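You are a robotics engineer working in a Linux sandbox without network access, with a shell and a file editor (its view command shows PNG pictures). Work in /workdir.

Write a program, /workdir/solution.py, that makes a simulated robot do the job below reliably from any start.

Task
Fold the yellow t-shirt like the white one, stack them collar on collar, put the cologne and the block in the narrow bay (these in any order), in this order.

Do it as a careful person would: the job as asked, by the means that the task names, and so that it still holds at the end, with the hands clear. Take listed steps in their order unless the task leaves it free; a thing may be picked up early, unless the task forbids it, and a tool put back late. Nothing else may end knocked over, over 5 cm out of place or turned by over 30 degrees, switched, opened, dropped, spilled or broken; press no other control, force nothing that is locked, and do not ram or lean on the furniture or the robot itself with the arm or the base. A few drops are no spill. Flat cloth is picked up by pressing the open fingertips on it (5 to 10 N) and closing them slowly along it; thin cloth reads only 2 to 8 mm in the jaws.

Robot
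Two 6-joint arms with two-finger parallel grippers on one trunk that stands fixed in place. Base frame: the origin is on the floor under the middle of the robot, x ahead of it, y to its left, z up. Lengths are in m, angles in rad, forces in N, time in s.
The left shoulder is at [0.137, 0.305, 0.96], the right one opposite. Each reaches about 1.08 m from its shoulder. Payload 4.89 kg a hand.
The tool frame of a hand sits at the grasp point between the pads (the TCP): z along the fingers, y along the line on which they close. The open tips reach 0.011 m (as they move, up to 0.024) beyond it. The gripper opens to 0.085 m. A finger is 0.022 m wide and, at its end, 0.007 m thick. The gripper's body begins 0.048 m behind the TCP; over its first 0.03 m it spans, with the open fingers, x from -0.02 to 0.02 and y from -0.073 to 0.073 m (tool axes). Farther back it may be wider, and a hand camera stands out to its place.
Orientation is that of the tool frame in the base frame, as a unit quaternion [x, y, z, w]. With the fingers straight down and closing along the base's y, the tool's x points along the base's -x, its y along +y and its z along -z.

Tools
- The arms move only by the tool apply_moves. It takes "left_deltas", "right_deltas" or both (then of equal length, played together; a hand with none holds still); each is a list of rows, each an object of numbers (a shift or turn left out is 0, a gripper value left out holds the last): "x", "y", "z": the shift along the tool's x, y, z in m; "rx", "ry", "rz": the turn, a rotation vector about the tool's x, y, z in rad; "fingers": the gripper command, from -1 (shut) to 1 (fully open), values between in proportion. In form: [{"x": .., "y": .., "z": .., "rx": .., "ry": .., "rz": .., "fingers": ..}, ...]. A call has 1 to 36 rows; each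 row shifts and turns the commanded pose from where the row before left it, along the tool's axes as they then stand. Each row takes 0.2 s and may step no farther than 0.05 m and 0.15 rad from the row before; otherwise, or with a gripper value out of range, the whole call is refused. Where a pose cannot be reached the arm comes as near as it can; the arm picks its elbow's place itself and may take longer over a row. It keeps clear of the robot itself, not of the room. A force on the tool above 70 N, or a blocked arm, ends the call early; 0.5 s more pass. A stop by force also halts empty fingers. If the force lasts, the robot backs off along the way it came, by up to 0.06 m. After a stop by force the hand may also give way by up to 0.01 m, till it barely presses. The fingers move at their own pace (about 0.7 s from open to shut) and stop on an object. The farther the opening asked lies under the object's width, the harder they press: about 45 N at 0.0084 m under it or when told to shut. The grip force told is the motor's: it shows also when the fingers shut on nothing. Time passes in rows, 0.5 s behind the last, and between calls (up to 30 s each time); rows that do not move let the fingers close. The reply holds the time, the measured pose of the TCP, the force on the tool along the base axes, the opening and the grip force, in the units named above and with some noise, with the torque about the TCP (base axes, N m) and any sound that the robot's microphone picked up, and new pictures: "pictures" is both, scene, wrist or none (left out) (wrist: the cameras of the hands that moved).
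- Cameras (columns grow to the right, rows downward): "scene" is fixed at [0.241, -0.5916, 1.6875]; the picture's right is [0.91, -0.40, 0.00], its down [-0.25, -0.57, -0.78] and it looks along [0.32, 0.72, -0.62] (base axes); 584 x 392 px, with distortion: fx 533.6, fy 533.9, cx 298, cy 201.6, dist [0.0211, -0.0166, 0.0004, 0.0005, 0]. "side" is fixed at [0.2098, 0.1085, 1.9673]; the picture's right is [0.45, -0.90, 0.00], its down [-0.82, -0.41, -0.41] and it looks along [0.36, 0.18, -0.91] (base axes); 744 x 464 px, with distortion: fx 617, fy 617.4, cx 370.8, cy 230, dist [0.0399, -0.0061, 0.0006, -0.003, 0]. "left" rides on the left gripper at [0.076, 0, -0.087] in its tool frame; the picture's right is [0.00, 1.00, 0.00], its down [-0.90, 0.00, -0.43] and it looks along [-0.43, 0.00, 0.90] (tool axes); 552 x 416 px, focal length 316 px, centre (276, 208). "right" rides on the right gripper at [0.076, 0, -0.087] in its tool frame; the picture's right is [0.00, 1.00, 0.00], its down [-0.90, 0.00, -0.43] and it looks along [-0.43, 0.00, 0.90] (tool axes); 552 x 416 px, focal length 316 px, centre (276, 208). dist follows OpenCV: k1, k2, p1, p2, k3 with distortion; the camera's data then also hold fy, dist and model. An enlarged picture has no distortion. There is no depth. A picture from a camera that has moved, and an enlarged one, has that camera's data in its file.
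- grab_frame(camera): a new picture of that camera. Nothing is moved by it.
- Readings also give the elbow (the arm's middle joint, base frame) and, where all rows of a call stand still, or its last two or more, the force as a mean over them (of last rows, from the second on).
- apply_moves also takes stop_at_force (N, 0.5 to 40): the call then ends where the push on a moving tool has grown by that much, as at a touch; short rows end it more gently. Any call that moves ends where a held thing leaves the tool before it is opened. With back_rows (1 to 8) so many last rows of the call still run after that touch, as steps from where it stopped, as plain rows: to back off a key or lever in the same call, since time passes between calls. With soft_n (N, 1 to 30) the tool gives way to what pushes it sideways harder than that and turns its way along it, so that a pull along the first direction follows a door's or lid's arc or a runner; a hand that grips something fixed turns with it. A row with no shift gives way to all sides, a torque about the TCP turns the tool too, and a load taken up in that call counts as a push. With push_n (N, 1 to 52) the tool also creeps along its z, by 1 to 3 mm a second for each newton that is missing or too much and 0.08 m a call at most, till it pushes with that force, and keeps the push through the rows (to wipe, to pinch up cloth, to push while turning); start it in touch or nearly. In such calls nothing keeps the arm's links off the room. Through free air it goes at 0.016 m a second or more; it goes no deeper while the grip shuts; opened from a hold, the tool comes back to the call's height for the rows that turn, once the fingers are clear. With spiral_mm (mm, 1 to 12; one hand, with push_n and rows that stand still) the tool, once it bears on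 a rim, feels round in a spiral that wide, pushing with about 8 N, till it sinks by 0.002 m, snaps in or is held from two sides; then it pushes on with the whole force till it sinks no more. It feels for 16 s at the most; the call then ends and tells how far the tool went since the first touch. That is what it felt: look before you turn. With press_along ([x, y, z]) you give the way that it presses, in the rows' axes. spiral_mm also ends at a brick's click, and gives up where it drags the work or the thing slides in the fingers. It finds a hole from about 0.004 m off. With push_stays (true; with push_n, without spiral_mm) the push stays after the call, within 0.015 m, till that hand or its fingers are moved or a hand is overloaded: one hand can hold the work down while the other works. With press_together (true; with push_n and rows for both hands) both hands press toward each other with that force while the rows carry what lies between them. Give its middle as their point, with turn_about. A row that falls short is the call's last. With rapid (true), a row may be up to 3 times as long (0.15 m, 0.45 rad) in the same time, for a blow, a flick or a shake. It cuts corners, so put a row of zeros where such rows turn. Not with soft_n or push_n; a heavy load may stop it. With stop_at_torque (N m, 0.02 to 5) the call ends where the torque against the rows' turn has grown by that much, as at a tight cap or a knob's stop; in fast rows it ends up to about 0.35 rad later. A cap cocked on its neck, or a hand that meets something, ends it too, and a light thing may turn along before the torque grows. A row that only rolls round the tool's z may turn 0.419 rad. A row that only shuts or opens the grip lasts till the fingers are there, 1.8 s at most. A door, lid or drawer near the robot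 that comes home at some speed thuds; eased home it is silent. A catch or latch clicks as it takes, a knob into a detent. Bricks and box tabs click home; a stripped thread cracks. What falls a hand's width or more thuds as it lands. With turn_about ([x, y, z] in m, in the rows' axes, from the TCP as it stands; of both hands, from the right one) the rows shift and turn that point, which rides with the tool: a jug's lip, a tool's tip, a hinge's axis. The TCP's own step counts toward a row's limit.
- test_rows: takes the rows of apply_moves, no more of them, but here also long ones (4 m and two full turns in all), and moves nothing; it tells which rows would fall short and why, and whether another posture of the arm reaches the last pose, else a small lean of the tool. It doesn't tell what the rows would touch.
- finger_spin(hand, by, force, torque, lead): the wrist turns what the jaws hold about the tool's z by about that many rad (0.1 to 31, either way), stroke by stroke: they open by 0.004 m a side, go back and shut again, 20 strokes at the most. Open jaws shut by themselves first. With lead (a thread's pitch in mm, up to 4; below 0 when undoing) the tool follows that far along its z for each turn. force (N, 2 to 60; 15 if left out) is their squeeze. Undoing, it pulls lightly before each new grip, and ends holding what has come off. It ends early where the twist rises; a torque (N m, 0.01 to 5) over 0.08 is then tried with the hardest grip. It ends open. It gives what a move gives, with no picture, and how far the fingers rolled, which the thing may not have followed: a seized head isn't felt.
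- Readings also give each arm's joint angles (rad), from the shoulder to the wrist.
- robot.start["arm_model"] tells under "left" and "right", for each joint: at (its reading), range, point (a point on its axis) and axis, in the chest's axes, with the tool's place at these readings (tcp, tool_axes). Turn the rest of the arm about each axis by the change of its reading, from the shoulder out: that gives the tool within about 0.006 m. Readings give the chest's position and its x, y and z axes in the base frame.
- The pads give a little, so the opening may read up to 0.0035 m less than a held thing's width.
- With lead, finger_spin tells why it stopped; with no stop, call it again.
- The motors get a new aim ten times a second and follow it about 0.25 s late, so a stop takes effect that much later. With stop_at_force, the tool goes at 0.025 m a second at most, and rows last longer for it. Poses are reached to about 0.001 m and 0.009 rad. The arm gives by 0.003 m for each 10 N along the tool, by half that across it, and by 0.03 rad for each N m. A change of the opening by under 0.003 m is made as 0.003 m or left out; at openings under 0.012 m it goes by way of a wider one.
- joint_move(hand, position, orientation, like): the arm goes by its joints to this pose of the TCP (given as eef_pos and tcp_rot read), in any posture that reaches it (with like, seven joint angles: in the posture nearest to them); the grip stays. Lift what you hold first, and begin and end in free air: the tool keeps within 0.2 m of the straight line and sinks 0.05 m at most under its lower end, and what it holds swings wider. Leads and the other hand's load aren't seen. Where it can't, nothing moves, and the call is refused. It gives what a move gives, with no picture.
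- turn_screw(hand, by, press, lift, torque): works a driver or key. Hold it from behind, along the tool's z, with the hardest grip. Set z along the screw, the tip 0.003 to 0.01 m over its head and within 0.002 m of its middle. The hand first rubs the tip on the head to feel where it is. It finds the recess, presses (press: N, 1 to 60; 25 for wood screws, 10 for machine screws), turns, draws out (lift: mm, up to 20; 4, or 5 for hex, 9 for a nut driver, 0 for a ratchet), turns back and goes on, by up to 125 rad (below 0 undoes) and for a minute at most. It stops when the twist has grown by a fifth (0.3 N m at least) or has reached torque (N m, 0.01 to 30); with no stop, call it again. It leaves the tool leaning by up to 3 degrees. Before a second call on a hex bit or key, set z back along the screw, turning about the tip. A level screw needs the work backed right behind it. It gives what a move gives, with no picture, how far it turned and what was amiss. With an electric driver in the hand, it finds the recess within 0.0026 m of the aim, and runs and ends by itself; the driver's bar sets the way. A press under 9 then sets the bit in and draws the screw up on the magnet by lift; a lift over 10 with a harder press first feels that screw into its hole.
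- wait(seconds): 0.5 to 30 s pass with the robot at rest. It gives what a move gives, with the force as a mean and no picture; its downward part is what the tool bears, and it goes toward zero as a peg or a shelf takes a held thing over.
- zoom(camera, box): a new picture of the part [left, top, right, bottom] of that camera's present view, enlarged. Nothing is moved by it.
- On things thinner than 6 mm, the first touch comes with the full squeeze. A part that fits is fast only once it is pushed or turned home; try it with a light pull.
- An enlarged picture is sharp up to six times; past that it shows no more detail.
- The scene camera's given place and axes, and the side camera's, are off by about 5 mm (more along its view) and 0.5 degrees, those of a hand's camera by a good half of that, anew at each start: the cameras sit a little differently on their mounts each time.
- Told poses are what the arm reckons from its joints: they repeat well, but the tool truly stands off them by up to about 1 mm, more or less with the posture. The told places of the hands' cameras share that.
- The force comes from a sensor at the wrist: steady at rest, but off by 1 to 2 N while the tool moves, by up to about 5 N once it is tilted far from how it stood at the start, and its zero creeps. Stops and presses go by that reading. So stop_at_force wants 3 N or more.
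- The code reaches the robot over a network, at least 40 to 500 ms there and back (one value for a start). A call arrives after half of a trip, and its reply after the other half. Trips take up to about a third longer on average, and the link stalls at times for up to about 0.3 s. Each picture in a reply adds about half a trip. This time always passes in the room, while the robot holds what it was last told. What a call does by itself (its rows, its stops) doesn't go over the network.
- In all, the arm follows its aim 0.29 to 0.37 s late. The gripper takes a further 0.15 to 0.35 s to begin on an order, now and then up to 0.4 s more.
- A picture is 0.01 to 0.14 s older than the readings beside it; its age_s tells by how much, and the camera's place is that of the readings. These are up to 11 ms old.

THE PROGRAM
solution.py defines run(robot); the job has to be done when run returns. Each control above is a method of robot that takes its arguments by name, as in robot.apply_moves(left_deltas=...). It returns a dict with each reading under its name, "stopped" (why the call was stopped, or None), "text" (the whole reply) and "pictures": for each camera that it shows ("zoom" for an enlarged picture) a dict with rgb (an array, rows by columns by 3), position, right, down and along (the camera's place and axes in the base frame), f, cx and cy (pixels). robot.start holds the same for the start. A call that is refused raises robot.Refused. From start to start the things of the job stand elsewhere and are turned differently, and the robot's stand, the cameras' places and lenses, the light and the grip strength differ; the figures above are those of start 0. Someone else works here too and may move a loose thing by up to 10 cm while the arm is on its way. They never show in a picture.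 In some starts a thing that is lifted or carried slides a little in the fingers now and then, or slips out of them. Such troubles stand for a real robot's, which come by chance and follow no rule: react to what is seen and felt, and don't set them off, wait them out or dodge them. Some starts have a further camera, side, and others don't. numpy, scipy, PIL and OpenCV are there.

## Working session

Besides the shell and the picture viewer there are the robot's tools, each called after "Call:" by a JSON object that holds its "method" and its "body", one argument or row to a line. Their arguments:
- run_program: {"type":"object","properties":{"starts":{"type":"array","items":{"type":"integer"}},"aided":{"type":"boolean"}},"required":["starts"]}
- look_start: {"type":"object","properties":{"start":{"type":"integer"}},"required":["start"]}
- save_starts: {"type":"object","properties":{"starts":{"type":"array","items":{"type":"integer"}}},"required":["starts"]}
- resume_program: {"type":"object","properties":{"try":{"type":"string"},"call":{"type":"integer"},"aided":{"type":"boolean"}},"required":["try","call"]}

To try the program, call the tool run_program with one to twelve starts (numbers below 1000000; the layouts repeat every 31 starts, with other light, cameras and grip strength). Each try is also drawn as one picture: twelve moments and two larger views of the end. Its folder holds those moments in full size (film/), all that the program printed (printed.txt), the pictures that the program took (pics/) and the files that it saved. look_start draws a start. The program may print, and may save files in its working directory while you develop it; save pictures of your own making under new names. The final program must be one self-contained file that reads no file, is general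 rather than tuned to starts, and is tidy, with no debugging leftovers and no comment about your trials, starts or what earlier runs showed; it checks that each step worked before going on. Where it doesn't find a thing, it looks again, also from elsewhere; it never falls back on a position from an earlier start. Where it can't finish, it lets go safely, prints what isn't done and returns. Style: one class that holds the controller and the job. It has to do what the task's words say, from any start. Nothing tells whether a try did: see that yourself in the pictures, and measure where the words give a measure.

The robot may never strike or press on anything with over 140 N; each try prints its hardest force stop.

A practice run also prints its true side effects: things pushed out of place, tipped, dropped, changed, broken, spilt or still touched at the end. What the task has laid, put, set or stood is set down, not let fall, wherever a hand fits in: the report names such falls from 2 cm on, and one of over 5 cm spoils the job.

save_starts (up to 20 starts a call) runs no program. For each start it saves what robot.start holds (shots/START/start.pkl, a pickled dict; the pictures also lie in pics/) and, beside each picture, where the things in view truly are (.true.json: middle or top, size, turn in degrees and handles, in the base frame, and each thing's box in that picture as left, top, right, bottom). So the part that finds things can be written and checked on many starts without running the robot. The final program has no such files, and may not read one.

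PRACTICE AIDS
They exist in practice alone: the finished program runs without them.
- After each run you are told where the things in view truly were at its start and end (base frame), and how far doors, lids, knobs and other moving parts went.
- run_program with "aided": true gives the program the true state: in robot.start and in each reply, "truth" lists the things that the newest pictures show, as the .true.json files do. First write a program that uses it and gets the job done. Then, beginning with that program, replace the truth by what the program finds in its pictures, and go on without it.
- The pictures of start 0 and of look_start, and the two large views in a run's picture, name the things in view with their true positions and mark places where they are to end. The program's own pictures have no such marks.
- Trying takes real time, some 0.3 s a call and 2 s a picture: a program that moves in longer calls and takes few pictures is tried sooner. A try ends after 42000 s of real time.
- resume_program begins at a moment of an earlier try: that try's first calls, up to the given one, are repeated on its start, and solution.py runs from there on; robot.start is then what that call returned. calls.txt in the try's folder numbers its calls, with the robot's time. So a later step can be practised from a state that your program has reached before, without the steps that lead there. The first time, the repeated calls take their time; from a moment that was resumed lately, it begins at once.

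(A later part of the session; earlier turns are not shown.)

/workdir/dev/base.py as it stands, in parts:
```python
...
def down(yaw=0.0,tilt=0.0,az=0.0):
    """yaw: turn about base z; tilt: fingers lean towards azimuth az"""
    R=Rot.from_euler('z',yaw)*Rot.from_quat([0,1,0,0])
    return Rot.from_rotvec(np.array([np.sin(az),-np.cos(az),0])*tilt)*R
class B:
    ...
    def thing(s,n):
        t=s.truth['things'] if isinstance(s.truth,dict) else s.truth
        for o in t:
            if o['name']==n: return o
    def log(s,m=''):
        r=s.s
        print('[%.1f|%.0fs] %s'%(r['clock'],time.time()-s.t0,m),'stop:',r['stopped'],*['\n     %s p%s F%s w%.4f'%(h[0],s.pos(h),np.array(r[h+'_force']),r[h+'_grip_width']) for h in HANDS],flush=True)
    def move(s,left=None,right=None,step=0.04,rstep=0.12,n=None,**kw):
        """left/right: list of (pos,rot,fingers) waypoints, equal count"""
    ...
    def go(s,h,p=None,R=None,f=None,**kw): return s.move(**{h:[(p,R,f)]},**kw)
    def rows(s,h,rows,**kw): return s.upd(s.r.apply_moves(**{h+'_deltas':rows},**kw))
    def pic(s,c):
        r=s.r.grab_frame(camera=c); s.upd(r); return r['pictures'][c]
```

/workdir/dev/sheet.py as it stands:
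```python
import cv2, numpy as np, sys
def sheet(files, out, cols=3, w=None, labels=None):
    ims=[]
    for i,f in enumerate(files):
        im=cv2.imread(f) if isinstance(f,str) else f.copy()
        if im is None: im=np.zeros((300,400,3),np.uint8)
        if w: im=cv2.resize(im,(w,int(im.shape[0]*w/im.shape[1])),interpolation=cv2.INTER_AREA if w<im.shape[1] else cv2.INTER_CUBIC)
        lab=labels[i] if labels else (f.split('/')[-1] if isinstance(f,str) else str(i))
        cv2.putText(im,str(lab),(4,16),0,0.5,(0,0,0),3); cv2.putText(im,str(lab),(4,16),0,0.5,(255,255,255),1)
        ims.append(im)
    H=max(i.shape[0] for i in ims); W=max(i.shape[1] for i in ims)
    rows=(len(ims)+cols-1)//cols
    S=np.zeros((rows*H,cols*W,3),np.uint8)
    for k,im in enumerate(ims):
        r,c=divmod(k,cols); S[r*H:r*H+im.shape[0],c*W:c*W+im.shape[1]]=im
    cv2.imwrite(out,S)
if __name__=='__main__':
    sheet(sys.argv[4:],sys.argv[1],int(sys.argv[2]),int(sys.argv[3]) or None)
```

```bash
cd /workdir; ls runs/004_start4 runs/004_start4/pics; cat runs/004_start4/calls.txt; head -50 runs/004_start4/printed.txt | cut -c1-900; python3 dev/sheet.py view/a.png 4 480 $(ls runs/004_start4/pics/*.png | tail -n +5)
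```

```text
runs/004_start4:
calls.txt
film
film.png
pics
printed.txt
solution.py

runs/004_start4/pics:
000_left.json
000_left.png
000_right.json
000_right.png
000_scene.json
000_scene.png
000_side.json
000_side.png
001_right.json
001_right.png
002_zoom.json
002_zoom.png
003_right.json
003_right.png
005_right.json
005_right.png
006_right.json
006_right.png
008_right.json
008_right.png
010_right.json
010_right.png
010_scene.json
010_scene.png
011_right.json
011_right.png
011_scene.json
011_scene.png
012_right.json
012_right.png
012_scene.json
012_scene.png
013_side.json
013_side.png
1 3.1 s apply_moves
2 3.4 s zoom
3 5.2 s apply_moves
4 7.8 s apply_moves
5 12.4 s apply_moves
6 21.3 s apply_moves
7 22.9 s apply_moves
8 25.3 s apply_moves
9 27.9 s apply_moves
10 28.3 s grab_frame
11 31.1 s wait
/workdir/runs/004_start4 ['.link', 'solution.py', 'printed.txt', 'pics']
{'name': 'yellow t-shirt', 'centre': [0.735, -0.361, 0.766], 'corners': [[0.757, -0.249, 0.748], [0.62, -0.338, 0.745], [0.681, -0.446, 0.771], [0.843, -0.442, 0.747]], 'top_z': 0.813, 'own_corners': [[0.753, -0.366, 0.741], [0.713, -0.312, 0.741], [0.688, -0.279, 0.745], [0.808, -0.427, 0.741]], 'lies_open': 0.24, 'neck': [0.722, -0.247, 0.741]}
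[3.1|2s] above stop: None 
     l p[ 0.56  -0.014  1.032] F[0.3 0.4 0.9] w0.0853 
     r p[ 0.684 -0.362  1.017] F[0.1 0.3 0.3] w0.0853
clock: 3.1
left_eef_pos: [0.5602, -0.014, 1.0315]
left_tcp_rot: [-0.001, 1.0, 0.0, -0.001]
left_force: [0.3, 0.4, 0.9]
left_wrist_torque: [-0.05, 0.03, 0.0]
left_grip_width: 0.0853
left_finger_force: 0.0
left_joint angles: [0.511, 0.398, 0.0, 1.374, 1.77, 1.571, 0.511]
left_elbow: [0.2001, 0.3331, 1.352]
right_eef_pos: [0.6844, -0.362, 1.0166]
right_tcp_rot: [-0.001, 1.0, 0.0, 0.0]
right_force: [0.1, 0.3, 0.3]
right_wrist_torque: [-0.02, 0.02, -0.02]
right_grip_width: 0.0853
right_finger_force: 0.1
right_joint angles: [-0.122, 0.323, 0.0, 1.518, 1.841, 1.571, -0.124]
right_elbow: [0.194, -0.4298, 1.3629]
right joints allow a turn about the tool's z of: [3.142, -2.793]
chest position: [0.0001, 0.0, 0.96]
chest axes: [[1.0, 0.0, 0.0], [0.0, 1.0, 0.0], [0.0, 0.0, 1.0]]
dict_keys(['stopped', 'text', 'clock', 'left_eef_pos', 'left_tcp_rot', 'left_force', 'left_wrist_torque', 'left_grip_width', 'left_finger_force', 'left_joint angles', 'left_elbow', 'right_eef_pos', 'right_tcp_rot', 'right_force', 'right_wrist_torque', 'right_grip_width', 'right_finger_force', 'right_joint angles', 'right_elbow', "right joints allow a turn about the tool's z of", 'chest position', 'chest axes', 'truth', 'pictures'])
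dict_keys(['stopped', 'text', '2.08 times; it has an f, cx and cy of its own', 'truth', 'pictures']) 2.08 times; it has an f, cx and cy of its own {'position': array([ 0.609, -0.361,  1.102]), 'right': array([-0.003,  1.   ,  0.   ]), 'down': array([0.903, 0.003, 0.43 ]), 'along': array([ 0.43 ,  0.002, -0.903]), 'f': 658.4, 'cx': 276.0, 'cy': 307.8, 'age_s': 0.051, 'rgb': (416, 552, 3)}
[3.1|3s] zoom stop: None 
     l p[ 0.56  -0.014  1.032] F[0.3 0.4 0.9] w0.0853 
     r p[ 0.684 -0.362  1.017] F[0.1 0.3 0.3] w0.0853
[5.2|4s] above2 stop: None 
     l p[ 0.56  -0.014  1.031] F[0.1 0.6 1.4] w0.0853 
     r p[ 0.735 -0.361  0.885] F[-0.6 -0.6 -0.2] w0.0853
[7.8|7s] pre stop: None 
     l p[ 0.56  -0.014  1.032] F[0.2 0.2 0.4] w0.0853 
     r p[ 0.797 -0.417  0.85 ] F[ 0.2  0.3 -0.1] w0.0432
[12.4|38s] touch stop: stopped in row 3 (right hand): the force on the tool changed by as much as was asked; the commanded pose now lies on the row's line, as far along as the tool got 
     l p[ 0.56  -0.014  1.032] F[0.4 0.4 0.9] w0.0853 
     r p[ 0.797 -0.417  0.769] F[-0.6 -0.3  2.7] w0.0432
[21.3|194s] closed stop: None 
     l p[ 0.56  -0.014  1.032] F[0.3 0.3 0.9] w0.0853 
     r p[ 0.797 -0.417  0.769] F[-0.8  0.1  6.2] w0.0068
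clock: 21.3
left_eef_pos: [0.56, -0.0139, 1.0316]
left_tcp_rot: [-0.001, 1.0, 0.0, -0.001]
left_force: [0.3, 0.3, 0.9]
left_mean force: [0.3, 0.37, 0.86]
left_wrist_torque: [-0.03, 0.05, 0.0]
left_grip_width: 0.0853
left_finger_force: 0.1
```

View /workdir/view/a.png

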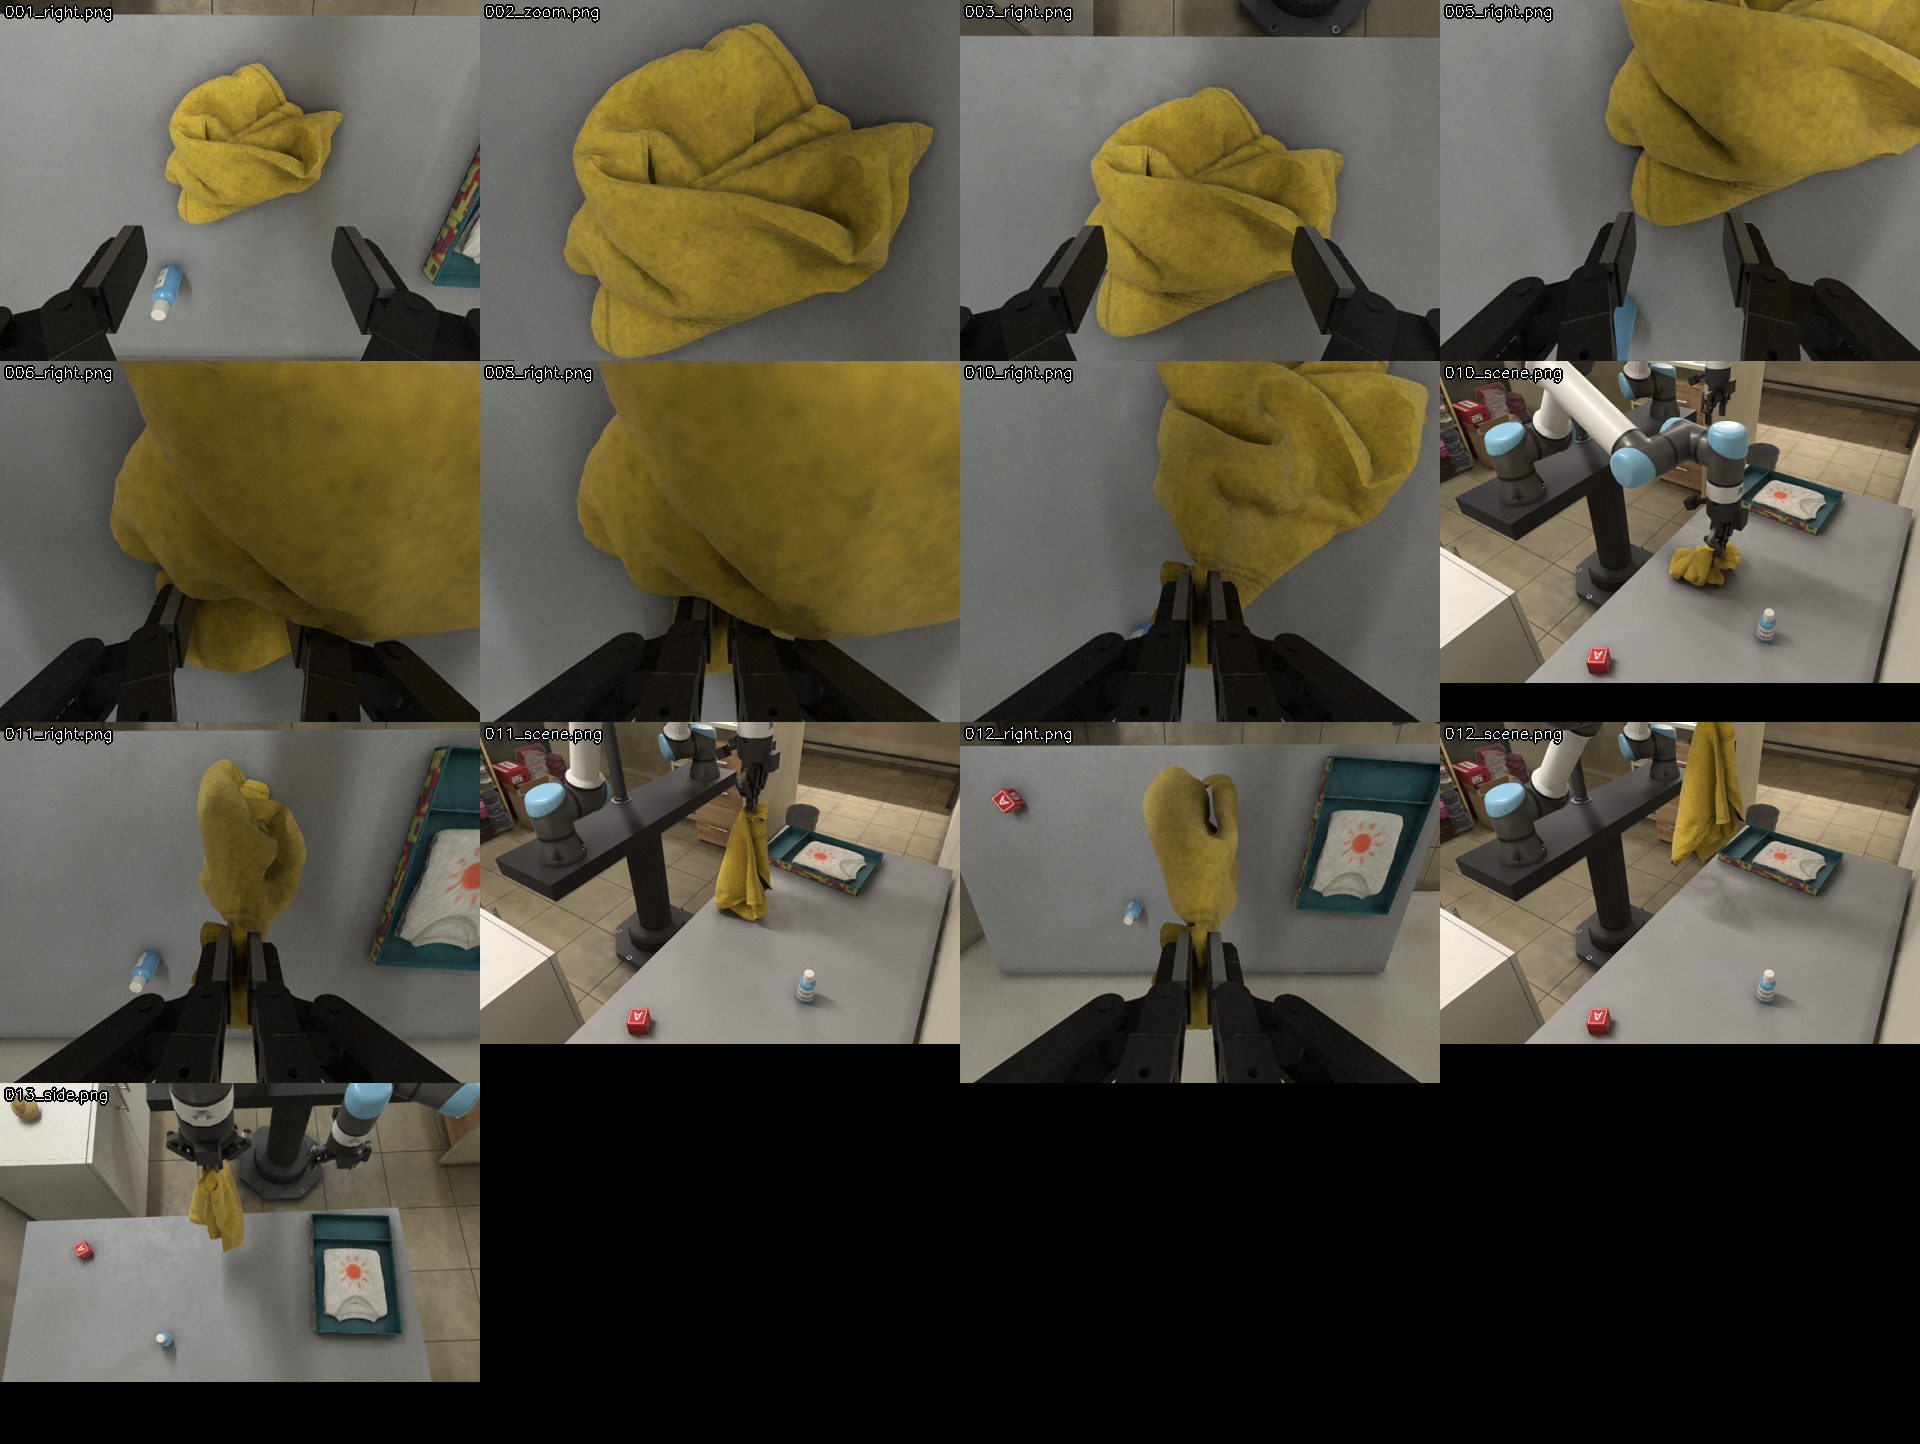

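```bash
cd /workdir; cat >> dev/base.py <<'E'
    def pinch(s,h,p,yaw,tilt=0.0,az=0.0,open_=0.0,z=0.74,above=0.06):
        R=down(yaw,tilt,az); a=R.apply([0,0,1.0]); tip=np.array([p[0],p[1],z])
        s.move(**{h:[(tip-a*0.022+[0,0,above+0.02],R,open_),(tip-a*0.022+[0,0,0.02],R,open_)]})
        s.go(h,tip-a*0.022-[0,0,0.01],R,stop_at_force=6); s.log('touch')
        s.rows(h,[{'fingers':float(f),'x':0.0002*(-1)**i} for i,f in enumerate(np.linspace(open_,-1,5)[1:])]+[{},{}],push_n=7); s.log('closed')
    def Y(s):
        y=s.thing('yellow t-shirt'); print('   Y',y['own_corners'],y['neck'],y['lies_open'],y['top_z']); return y
E
cat > dev/e2.py <<'E'
def run(robot):
    b=B(robot); y=b.Y(); c=np.array(y['centre'])
    p=np.array(y['own_corners'][3]); d=(c-p)[:2]; d/=np.linalg.norm(d); p[:2]+=d*0.012
    b.go('right',[p[0],p[1],1.0],down(0))
    b.pinch('right',p,np.arctan2(-d[1],-d[0]))
    b.move(right=[([p[0],p[1],0.9],None),([0.66,-0.15,1.2],down(-np.pi/2))],step=0.05); b.log('hang')
    b.move(right=[([0.66,-0.1,1.12],None),([0.66,-0.3,0.9],None),([0.66,-0.5,0.8],None),([0.66,-0.54,0.79],None)],pictures='both'); b.log('laid'); y=b.Y()
    b.go('left',[0.6,-0.1,1.0],down(-0.5),pictures='wrist'); y=b.Y()
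    q=np.array(y['own_corners'][2]); d=np.array(y['centre'])[:2]-q[:2]; d/=np.linalg.norm(d); q[:2]+=d*0.012
    b.pinch('left',q,np.pi/2)
    b.move(left=[([0.62,-0.12,1.15],None)],right=[([0.62,-0.48,1.15],None)],pictures='both'); b.log('both'); b.Y(); b.pic('side')
    b.move(left=[([0.48,-0.11,1.12],None),([0.48,-0.11,0.88],None),([0.62,-0.11,0.8],None),([0.88,-0.11,0.79],down(np.pi/2,0.5,-0.5))],right=[([0.48,-0.5,1.12],None),([0.48,-0.5,0.88],None),([0.62,-0.5,0.8],None),([0.88,-0.5,0.79],None)],pictures='both'); b.log('laid'); b.Y()
    b.move(left=[(None,None,0.0),(None,None,0.0),(None,None,0.0),([0.85,-0.05,0.9],None),([0.6,0.2,1.1],None)],right=[(None,None,0.0),(None,None,0.0),(None,None,0.0),([0.85,-0.55,0.9],None),([0.66,-0.3,1.15],down(0,0.43,np.pi),1.0)],pictures='both'); b.log('free'); b.Y(); b.pic('side')
E
cat dev/base.py dev/e2.py > solution.py
```

```text
(no output)
```

Call:
{"method": "run_program", "body": {
  "starts": [4,19,23],
  "aided": true
}}

```text
start 4: the program ran to its end; ended at 49 s after 15 calls; force stops 0; side effects: none; picture: runs/005_start4/film.png
truly, at the start (base frame, m): yellow t-shirt middle [0.735, -0.361, 0.766], its own corners (two of the hem, then the upper outer ends) [[0.753, -0.366, 0.741], [0.713, -0.312, 0.741], [0.688, -0.279, 0.745], [0.808, -0.427, 0.741]], the middle of its top edge [0.722, -0.247, 0.741], 24% lying open; cologne middle [0.953, -0.48, 0.785], turned 9.0 degrees; narrow bay top [0.639, 0.096, 0.744], turned -4.0 degrees; block middle [0.678, -0.736, 0.76], turned -150.0 degrees; teal gift tray middle [0.779, 0.087, 0.757], turned -94.0 degrees; folded white t-shirt middle [0.817, 0.085, 0.754], turned -94.0 degrees
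truly, at the end (base frame, m): yellow t-shirt middle [0.871, -0.294, 0.752], its own corners (two of the hem, then the upper outer ends) [[0.703, -0.337, 0.745], [0.868, -0.118, 0.748], [0.926, -0.091, 0.755], [0.874, -0.494, 0.752]], the middle of its top edge [0.814, -0.294, 0.742], 40% lying open; cologne middle [0.953, -0.48, 0.785], turned 9.0 degrees; narrow bay top [0.639, 0.096, 0.744], turned -4.0 degrees; block middle [0.678, -0.736, 0.76], turned -150.0 degrees; teal gift tray middle [0.779, 0.087, 0.757], turned -94.0 degrees; folded white t-shirt middle [0.817, 0.085, 0.754], turned -94.0 degrees
   Y [[0.753, -0.366, 0.741], [0.713, -0.312, 0.741], [0.688, -0.279, 0.745], [0.808, -0.427, 0.741]] [0.722, -0.247, 0.741] 0.24 0.813
[7.2|30s] touch stop: stopped in row 1 (right hand): the force on the tool changed by as much as was asked; the commanded pose now lies on the row's line, as far along as the tool got 
     l p[ 0.56  -0.014  1.032] F[0.6 0.6 0.5] w0.0853 
     r p[ 0.8   -0.419  0.766] F[-0.4 -0.4  2.3] w0.0432
[10.6|85s] closed stop: None 
     l p[ 0.56  -0.014  1.032] F[0.6 0.5 0.8] w0.0853 
     r p[ 0.8   -0.419  0.768] F[0.8 1.  8. ] w0.0073
[13.8|134s] hang stop: None 
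     l p[ 0.56  -0.014  1.031] F[0.1 1.  0.2] w0.0853 
     r p[ 0.662 -0.149  1.196] F[-0.5 -0.3 -1. ] w0.0068
[18.4|197s] laid stop: None 
     l p[ 0.56  -0.014  1.032] F[-0.3 -0.2  0.6] w0.0853 
     r p[ 0.658 -0.541  0.79 ] F[-0.4  0.4  0.5] w0.0068
   Y [[0.658, -0.356, 0.742], [0.581, -0.21, 0.748], [0.614, -0.193, 0.745], [0.656, -0.558, 0.765]] [0.713, -0.343, 0.747] 0.32 0.796
   Y [[0.658, -0.356, 0.742], [0.581, -0.21, 0.748], [0.614, -0.193, 0.745], [0.656, -0.557, 0.766]] [0.713, -0.342, 0.747] 0.32 0.796
[27.1|315s] touch stop: stopped in row 1 (left hand): the force on the tool changed by as much as was asked; the commanded pose now lies on the row's line, as far along as the tool got 
     l p[ 0.618 -0.205  0.767] F[-0.9  0.   3.1] w0.0424 
     r p[ 0.658 -0.54   0.79 ] F[-0.4 -0.3  0. ] w0.0068
[31.1|375s] closed stop: None 
     l p[ 0.618 -0.206  0.769] F[ 1.7 -0.7  8.2] w0.0052 
     r p[ 0.658 -0.54   0.79 ] F[-0.4  0.   0.2] w0.0068
[34.8|433s] both stop: None 
     l p[ 0.621 -0.119  1.147] F[-0.5 -0.4  0.5] w0.0052 
     r p[ 0.619 -0.48   1.149] F[-0.5  0.9  0.2] w0.0068
   Y [[0.584, -0.357, 0.942], [0.603, -0.124, 1.11], [0.619, -0.102, 1.129], [0.618, -0.497, 1.125]] [0.634, -0.294, 1.024] 0.19 1.148
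[40.7|547s] laid stop: None 
     l p[ 0.877 -0.11   0.79 ] F[ 0.3 -1.9  1.8] w0.0052 
     r p[ 0.879 -0.499  0.791] F[-0.1  3.9  0.3] w0.0068
   Y [[0.708, -0.359, 0.745], [0.87, -0.122, 0.757], [0.885, -0.098, 0.769], [0.878, -0.516, 0.767]] [0.815, -0.305, 0.742] 0.32 0.795
[48.0|626s] free stop: None 
     l p[0.602 0.2   1.1  ] F[0.9 1.2 1.2] w0.0432 
     r p[ 0.66  -0.299  1.147] F[-0.9 -0.3 -0.4] w0.0853
   Y [[0.703, -0.337, 0.745], [0.868, -0.118, 0.748], [0.926, -0.091, 0.755], [0.874, -0.494, 0.752]] [0.814, -0.294, 0.742] 0.4 0.78

start 19: the program ran to its end; ended at 42 s after 15 calls; force stops 0; side effects: none; picture: runs/005_start19/film.png
truly, at the start (base frame, m): yellow t-shirt middle [0.865, -0.361, 0.766], its own corners (two of the hem, then the upper outer ends) [[0.88, -0.372, 0.741], [0.862, -0.308, 0.741], [0.85, -0.268, 0.745], [0.91, -0.449, 0.741]], the middle of its top edge [0.894, -0.25, 0.741], 24% lying open; cologne middle [0.962, -0.608, 0.785], turned 130.0 degrees; narrow bay top [0.783, 0.067, 0.744], turned -13.0 degrees; block middle [0.855, -0.606, 0.76], turned -168.0 degrees
truly, at the end (base frame, m): yellow t-shirt middle [0.717, -0.484, 0.749], its own corners (two of the hem, then the upper outer ends) [[0.659, -0.492, 0.747], [0.585, -0.559, 0.67], [0.564, -0.489, 0.672], [0.879, -0.515, 0.746]], the middle of its top edge [0.692, -0.461, 0.747], 27% lying open; cologne middle [0.962, -0.608, 0.785], turned 130.0 degrees; narrow bay top [0.783, 0.067, 0.744], turned -13.0 degrees; block middle [0.855, -0.606, 0.76], turned -168.0 degrees
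   Y [[0.88, -0.372, 0.741], [0.862, -0.308, 0.741], [0.85, -0.268, 0.745], [0.91, -0.449, 0.741]] [0.894, -0.25, 0.741] 0.24 0.813
[7.5|31s] touch stop: stopped in row 1 (right hand): the force on the tool changed by as much as was asked; the commanded pose now lies on the row's line, as far along as the tool got 
     l p[0.558 0.046 1.047] F[ 0.  -0.2 -0.3] w0.0850 
     r p[ 0.905 -0.438  0.766] F[-1.5  0.3  1.4] w0.0425
[10.4|74s] closed stop: None 
     l p[0.558 0.046 1.047] F[-0.3  0.3 -0.3] w0.0850 
     r p[ 0.905 -0.438  0.768] F[1.2 1.5 6.1] w0.0082
[13.7|123s] hang stop: None 
     l p[0.559 0.046 1.047] F[ 0.5 -0.4 -0.1] w0.0850 
     r p[ 0.662 -0.148  1.197] F[-0.1  0.7 -1.2] w0.0074
[18.1|179s] laid stop: None 
     l p[0.559 0.046 1.047] F[ 0.2  0.  -0.2] w0.0850 
     r p[ 0.659 -0.541  0.79 ] F[-0.6  0.6 -0.8] w0.0074
   Y [[0.606, -0.362, 0.738], [0.657, -0.482, 0.473], [0.574, -0.501, 0.433], [0.657, -0.559, 0.766]] [0.619, -0.412, 0.653] 0.1 0.79
   Y [[0.606, -0.362, 0.738], [0.651, -0.481, 0.472], [0.563, -0.497, 0.434], [0.657, -0.558, 0.766]] [0.618, -0.412, 0.653] 0.1 0.79
[23.9|248s] touch stop: None 
     l p[ 0.584 -0.32   0.906] F[-0.2 -0.4  0.8] w0.0429 
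     r p[ 0.659 -0.541  0.79 ] F[-0.4  1.1  0.3] w0.0074
[26.8|287s] closed stop: None 
     l p[ 0.584 -0.32   0.89 ] F[-0.2  0.8  0.7] w0.0000 
     r p[ 0.659 -0.541  0.79 ] F[-0.2  0.9  0.2] w0.0074
[29.5|319s] both stop: None 
     l p[ 0.62  -0.118  1.15 ] F[-1.1  0.9 -0.1] w0.0000 
     r p[ 0.62  -0.478  1.149] F[-0.3  0.9 -1.5] w0.0074
   Y [[0.629, -0.467, 0.91], [0.6, -0.532, 0.776], [0.539, -0.485, 0.751], [0.619, -0.495, 1.125]] [0.649, -0.426, 0.931] 0.1 1.148
[35.4|393s] laid stop: None 
     l p[ 0.879 -0.11   0.79 ] F[-1.2 -0.4 -0.4] w0.0000 
     r p[ 0.88  -0.503  0.79 ] F[-1.1 -0.1 -0.8] w0.0074
   Y [[0.66, -0.492, 0.747], [0.584, -0.561, 0.673], [0.562, -0.49, 0.675], [0.879, -0.52, 0.766]] [0.693, -0.461, 0.747] 0.26 0.789
[41.8|416s] free stop: None 
     l p[0.602 0.2   1.101] F[-0.7 -0.8 -1.1] w0.0425 
     r p[ 0.66 -0.3   1.15] F[-0.3  0.6 -0.7] w0.0850
   Y [[0.659, -0.492, 0.747], [0.585, -0.559, 0.67], [0.564, -0.489, 0.672], [0.879, -0.515, 0.746]] [0.692, -0.461, 0.747] 0.27 0.788

start 23: the program ran to its end; ended at 44 s after 15 calls; force stops 0; side effects: none; picture: runs/005_start23/film.png
truly, at the start (base frame, m): yellow t-shirt middle [0.858, -0.367, 0.766], its own corners (two of the hem, then the upper outer ends) [[0.877, -0.369, 0.741], [0.829, -0.323, 0.741], [0.797, -0.295, 0.745], [0.942, -0.419, 0.741]], the middle of its top edge [0.826, -0.257, 0.741], 24% lying open; cologne middle [0.803, -0.644, 0.785], turned -118.0 degrees; narrow bay top [0.701, 0.104, 0.744], turned -6.0 degrees; block middle [0.899, -0.541, 0.76], turned -36.0 degrees; ball of jute twine middle [0.26, -0.93, 0.837], turned -162.0 degrees; toy car middle [0.04, -0.93, 0.831], turned -171.0 degrees; teal gift tray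 middle [0.84, 0.091, 0.757], turned -96.0 degrees; folded white t-shirt middle [0.877, 0.087, 0.754], turned -96.0 degrees
truly, at the end (base frame, m): yellow t-shirt middle [0.719, -0.479, 0.749], its own corners (two of the hem, then the upper outer ends) [[0.661, -0.513, 0.747], [0.589, -0.566, 0.681], [0.564, -0.451, 0.679], [0.874, -0.516, 0.756]], the middle of its top edge [0.699, -0.476, 0.747], 30% lying open; cologne middle [0.803, -0.644, 0.785], turned -118.0 degrees; narrow bay top [0.701, 0.104, 0.744], turned -6.0 degrees; block middle [0.901, -0.544, 0.76], turned -37.0 degrees; teal gift tray middle [0.84, 0.091, 0.757], turned -96.0 degrees
   Y [[0.877, -0.369, 0.741], [0.829, -0.323, 0.741], [0.797, -0.295, 0.745], [0.942, -0.419, 0.741]] [0.826, -0.257, 0.741] 0.24 0.813
[8.2|31s] touch stop: stopped in row 1 (right hand): the force on the tool changed by as much as was asked; the commanded pose now lies on the row's line, as far along as the tool got 
     l p[ 0.56  -0.007  1.032] F[-0.2 -0.1 -0.2] w0.0853 
     r p[ 0.932 -0.413  0.767] F[-0.7 -0.4  2.8] w0.0425
[11.5|84s] closed stop: None 
     l p[ 0.56  -0.007  1.032] F[-0.3 -0.3 -0.2] w0.0853 
     r p[ 0.932 -0.413  0.768] F[-1.   0.1  6.2] w0.0075
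[14.9|140s] hang stop: None 
     l p[ 0.56  -0.007  1.032] F[ 0.3  0.3 -0.3] w0.0853 
     r p[ 0.659 -0.154  1.198] F[ 0.1 -0.1 -0.9] w0.0067
[19.5|197s] laid stop: None 
     l p[ 0.56  -0.007  1.032] F[-0.3  0.  -0.2] w0.0853 
     r p[ 0.657 -0.539  0.79 ] F[-0.4  0.3  0.5] w0.0067
   Y [[0.613, -0.365, 0.722], [0.67, -0.509, 0.483], [0.57, -0.513, 0.441], [0.657, -0.558, 0.765]] [0.621, -0.42, 0.65] 0.11 0.788
   Y [[0.613, -0.365, 0.722], [0.662, -0.498, 0.481], [0.562, -0.502, 0.441], [0.656, -0.558, 0.765]] [0.619, -0.418, 0.65] 0.11 0.789
[25.6|273s] touch stop: None 
     l p[ 0.584 -0.322  0.906] F[-0.2  0.   0.1] w0.0428 
     r p[ 0.657 -0.539  0.79 ] F[-0.5  0.3  0.6] w0.0067
[28.2|305s] closed stop: None 
     l p[ 0.584 -0.322  0.894] F[ 0.1 -0.3  0.4] w0.0000 
     r p[ 0.657 -0.539  0.79 ] F[-0.5  0.2  0.6] w0.0067
[31.1|341s] both stop: None 
     l p[ 0.619 -0.119  1.151] F[-0.1 -0.3 -0.4] w0.0000 
     r p[ 0.62  -0.478  1.15 ] F[-0.4 -0.1 -1.4] w0.0067
   Y [[0.621, -0.482, 0.907], [0.568, -0.508, 0.781], [0.542, -0.423, 0.759], [0.619, -0.497, 1.125]] [0.663, -0.434, 0.936] 0.12 1.148
[37.6|429s] laid stop: None 
     l p[ 0.88  -0.108  0.79 ] F[-0.9 -0.6  0. ] w0.0000 
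     r p[ 0.881 -0.501  0.791] F[-0.9 -0.2  0. ] w0.0067
   Y [[0.661, -0.513, 0.747], [0.589, -0.566, 0.681], [0.564, -0.451, 0.68], [0.88, -0.52, 0.765]] [0.699, -0.476, 0.747] 0.29 0.789
[43.5|457s] free stop: None 
     l p[0.6   0.201 1.098] F[ 0.  -0.1 -0.5] w0.0425 
     r p[ 0.66  -0.3    1.151] F[-1.1  0.7  0. ] w0.0853
   Y [[0.661, -0.513, 0.747], [0.589, -0.566, 0.681], [0.564, -0.451, 0.679], [0.874, -0.516, 0.756]] [0.699, -0.476, 0.747] 0.3 0.784
```

```bash
cd /workdir; ls runs; for d in runs/00[5-9]*; do echo $d; grep -v "^     " $d/printed.txt | cut -c1-200; done
```

```text
003_start4
004_start4
005_start19
005_start23
005_start4
runs/005_start19
   Y [[0.88, -0.372, 0.741], [0.862, -0.308, 0.741], [0.85, -0.268, 0.745], [0.91, -0.449, 0.741]] [0.894, -0.25, 0.741] 0.24 0.813
[7.5|31s] touch stop: stopped in row 1 (right hand): the force on the tool changed by as much as was asked; the commanded pose now lies on the row's line, as far along as the tool got 
[10.4|74s] closed stop: None 
[13.7|123s] hang stop: None 
[18.1|179s] laid stop: None 
   Y [[0.606, -0.362, 0.738], [0.657, -0.482, 0.473], [0.574, -0.501, 0.433], [0.657, -0.559, 0.766]] [0.619, -0.412, 0.653] 0.1 0.79
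   Y [[0.606, -0.362, 0.738], [0.651, -0.481, 0.472], [0.563, -0.497, 0.434], [0.657, -0.558, 0.766]] [0.618, -0.412, 0.653] 0.1 0.79
[23.9|248s] touch stop: None 
[26.8|287s] closed stop: None 
[29.5|319s] both stop: None 
   Y [[0.629, -0.467, 0.91], [0.6, -0.532, 0.776], [0.539, -0.485, 0.751], [0.619, -0.495, 1.125]] [0.649, -0.426, 0.931] 0.1 1.148
[35.4|393s] laid stop: None 
   Y [[0.66, -0.492, 0.747], [0.584, -0.561, 0.673], [0.562, -0.49, 0.675], [0.879, -0.52, 0.766]] [0.693, -0.461, 0.747] 0.26 0.789
[41.8|416s] free stop: None 
   Y [[0.659, -0.492, 0.747], [0.585, -0.559, 0.67], [0.564, -0.489, 0.672], [0.879, -0.515, 0.746]] [0.692, -0.461, 0.747] 0.27 0.788
runs/005_start23
   Y [[0.877, -0.369, 0.741], [0.829, -0.323, 0.741], [0.797, -0.295, 0.745], [0.942, -0.419, 0.741]] [0.826, -0.257, 0.741] 0.24 0.813
[8.2|31s] touch stop: stopped in row 1 (right hand): the force on the tool changed by as much as was asked; the commanded pose now lies on the row's line, as far along as the tool got 
[11.5|84s] closed stop: None 
[14.9|140s] hang stop: None 
[19.5|197s] laid stop: None 
   Y [[0.613, -0.365, 0.722], [0.67, -0.509, 0.483], [0.57, -0.513, 0.441], [0.657, -0.558, 0.765]] [0.621, -0.42, 0.65] 0.11 0.788
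   Y [[0.613, -0.365, 0.722], [0.662, -0.498, 0.481], [0.562, -0.502, 0.441], [0.656, -0.558, 0.765]] [0.619, -0.418, 0.65] 0.11 0.789
[25.6|273s] touch stop: None 
[28.2|305s] closed stop: None 
[31.1|341s] both stop: None 
   Y [[0.621, -0.482, 0.907], [0.568, -0.508, 0.781], [0.542, -0.423, 0.759], [0.619, -0.497, 1.125]] [0.663, -0.434, 0.936] 0.12 1.148
[37.6|429s] laid stop: None 
   Y [[0.661, -0.513, 0.747], [0.589, -0.566, 0.681], [0.564, -0.451, 0.68], [0.88, -0.52, 0.765]] [0.699, -0.476, 0.747] 0.29 0.789
[43.5|457s] free stop: None 
   Y [[0.661, -0.513, 0.747], [0.589, -0.566, 0.681], [0.564, -0.451, 0.679], [0.874, -0.516, 0.756]] [0.699, -0.476, 0.747] 0.3 0.784
runs/005_start4
   Y [[0.753, -0.366, 0.741], [0.713, -0.312, 0.741], [0.688, -0.279, 0.745], [0.808, -0.427, 0.741]] [0.722, -0.247, 0.741] 0.24 0.813
[7.2|30s] touch stop: stopped in row 1 (right hand): the force on the tool changed by as much as was asked; the commanded pose now lies on the row's line, as far along as the tool got 
[10.6|85s] closed stop: None 
[13.8|134s] hang stop: None 
[18.4|197s] laid stop: None 
   Y [[0.658, -0.356, 0.742], [0.581, -0.21, 0.748], [0.614, -0.193, 0.745], [0.656, -0.558, 0.765]] [0.713, -0.343, 0.747] 0.32 0.796
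   Y [[0.658, -0.356, 0.742], [0.581, -0.21, 0.748], [0.614, -0.193, 0.745], [0.656, -0.557, 0.766]] [0.713, -0.342, 0.747] 0.32 0.796
[27.1|315s] touch stop: stopped in row 1 (left hand): the force on the tool changed by as much as was asked; the commanded pose now lies on the row's line, as far along as the tool got 
[31.1|375s] closed stop: None 
[34.8|433s] both stop: None 
   Y [[0.584, -0.357, 0.942], [0.603, -0.124, 1.11], [0.619, -0.102, 1.129], [0.618, -0.497, 1.125]] [0.634, -0.294, 1.024] 0.19 1.148
[40.7|547s] laid stop: None 
   Y [[0.708, -0.359, 0.745], [0.87, -0.122, 0.757], [0.885, -0.098, 0.769], [0.878, -0.516, 0.767]] [0.815, -0.305, 0.742] 0.32 0.795
[48.0|626s] free stop: None 
   Y [[0.703, -0.337, 0.745], [0.868, -0.118, 0.748], [0.926, -0.091, 0.755], [0.874, -0.494, 0.752]] [0.814, -0.294, 0.742] 0.4 0.78
```

```bash
cd /workdir; ls runs/005_start4/pics/*.png | tr '\n' ' '; python3 dev/sheet.py view/a.png 4 480 $(ls runs/005_start4/pics/*.png | tail -n +5) $(ls runs/005_start19/pics/*scene.png | sed -n 2p)
```

```text
runs/005_start4/pics/000_left.png runs/005_start4/pics/000_right.png runs/005_start4/pics/000_scene.png runs/005_start4/pics/000_side.png runs/005_start4/pics/008_right.png runs/005_start4/pics/008_scene.png runs/005_start4/pics/009_left.png runs/005_start4/pics/015_left.png runs/005_start4/pics/015_right.png runs/005_start4/pics/015_scene.png runs/005_start4/pics/016_side.png runs/005_start4/pics/017_left.png runs/005_start4/pics/017_right.png runs/005_start4/pics/017_scene.png runs/005_start4/pics/018_left.png runs/005_start4/pics/018_right.png runs/005_start4/pics/018_scene.png runs/005_start4/pics/019_side.png 
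```

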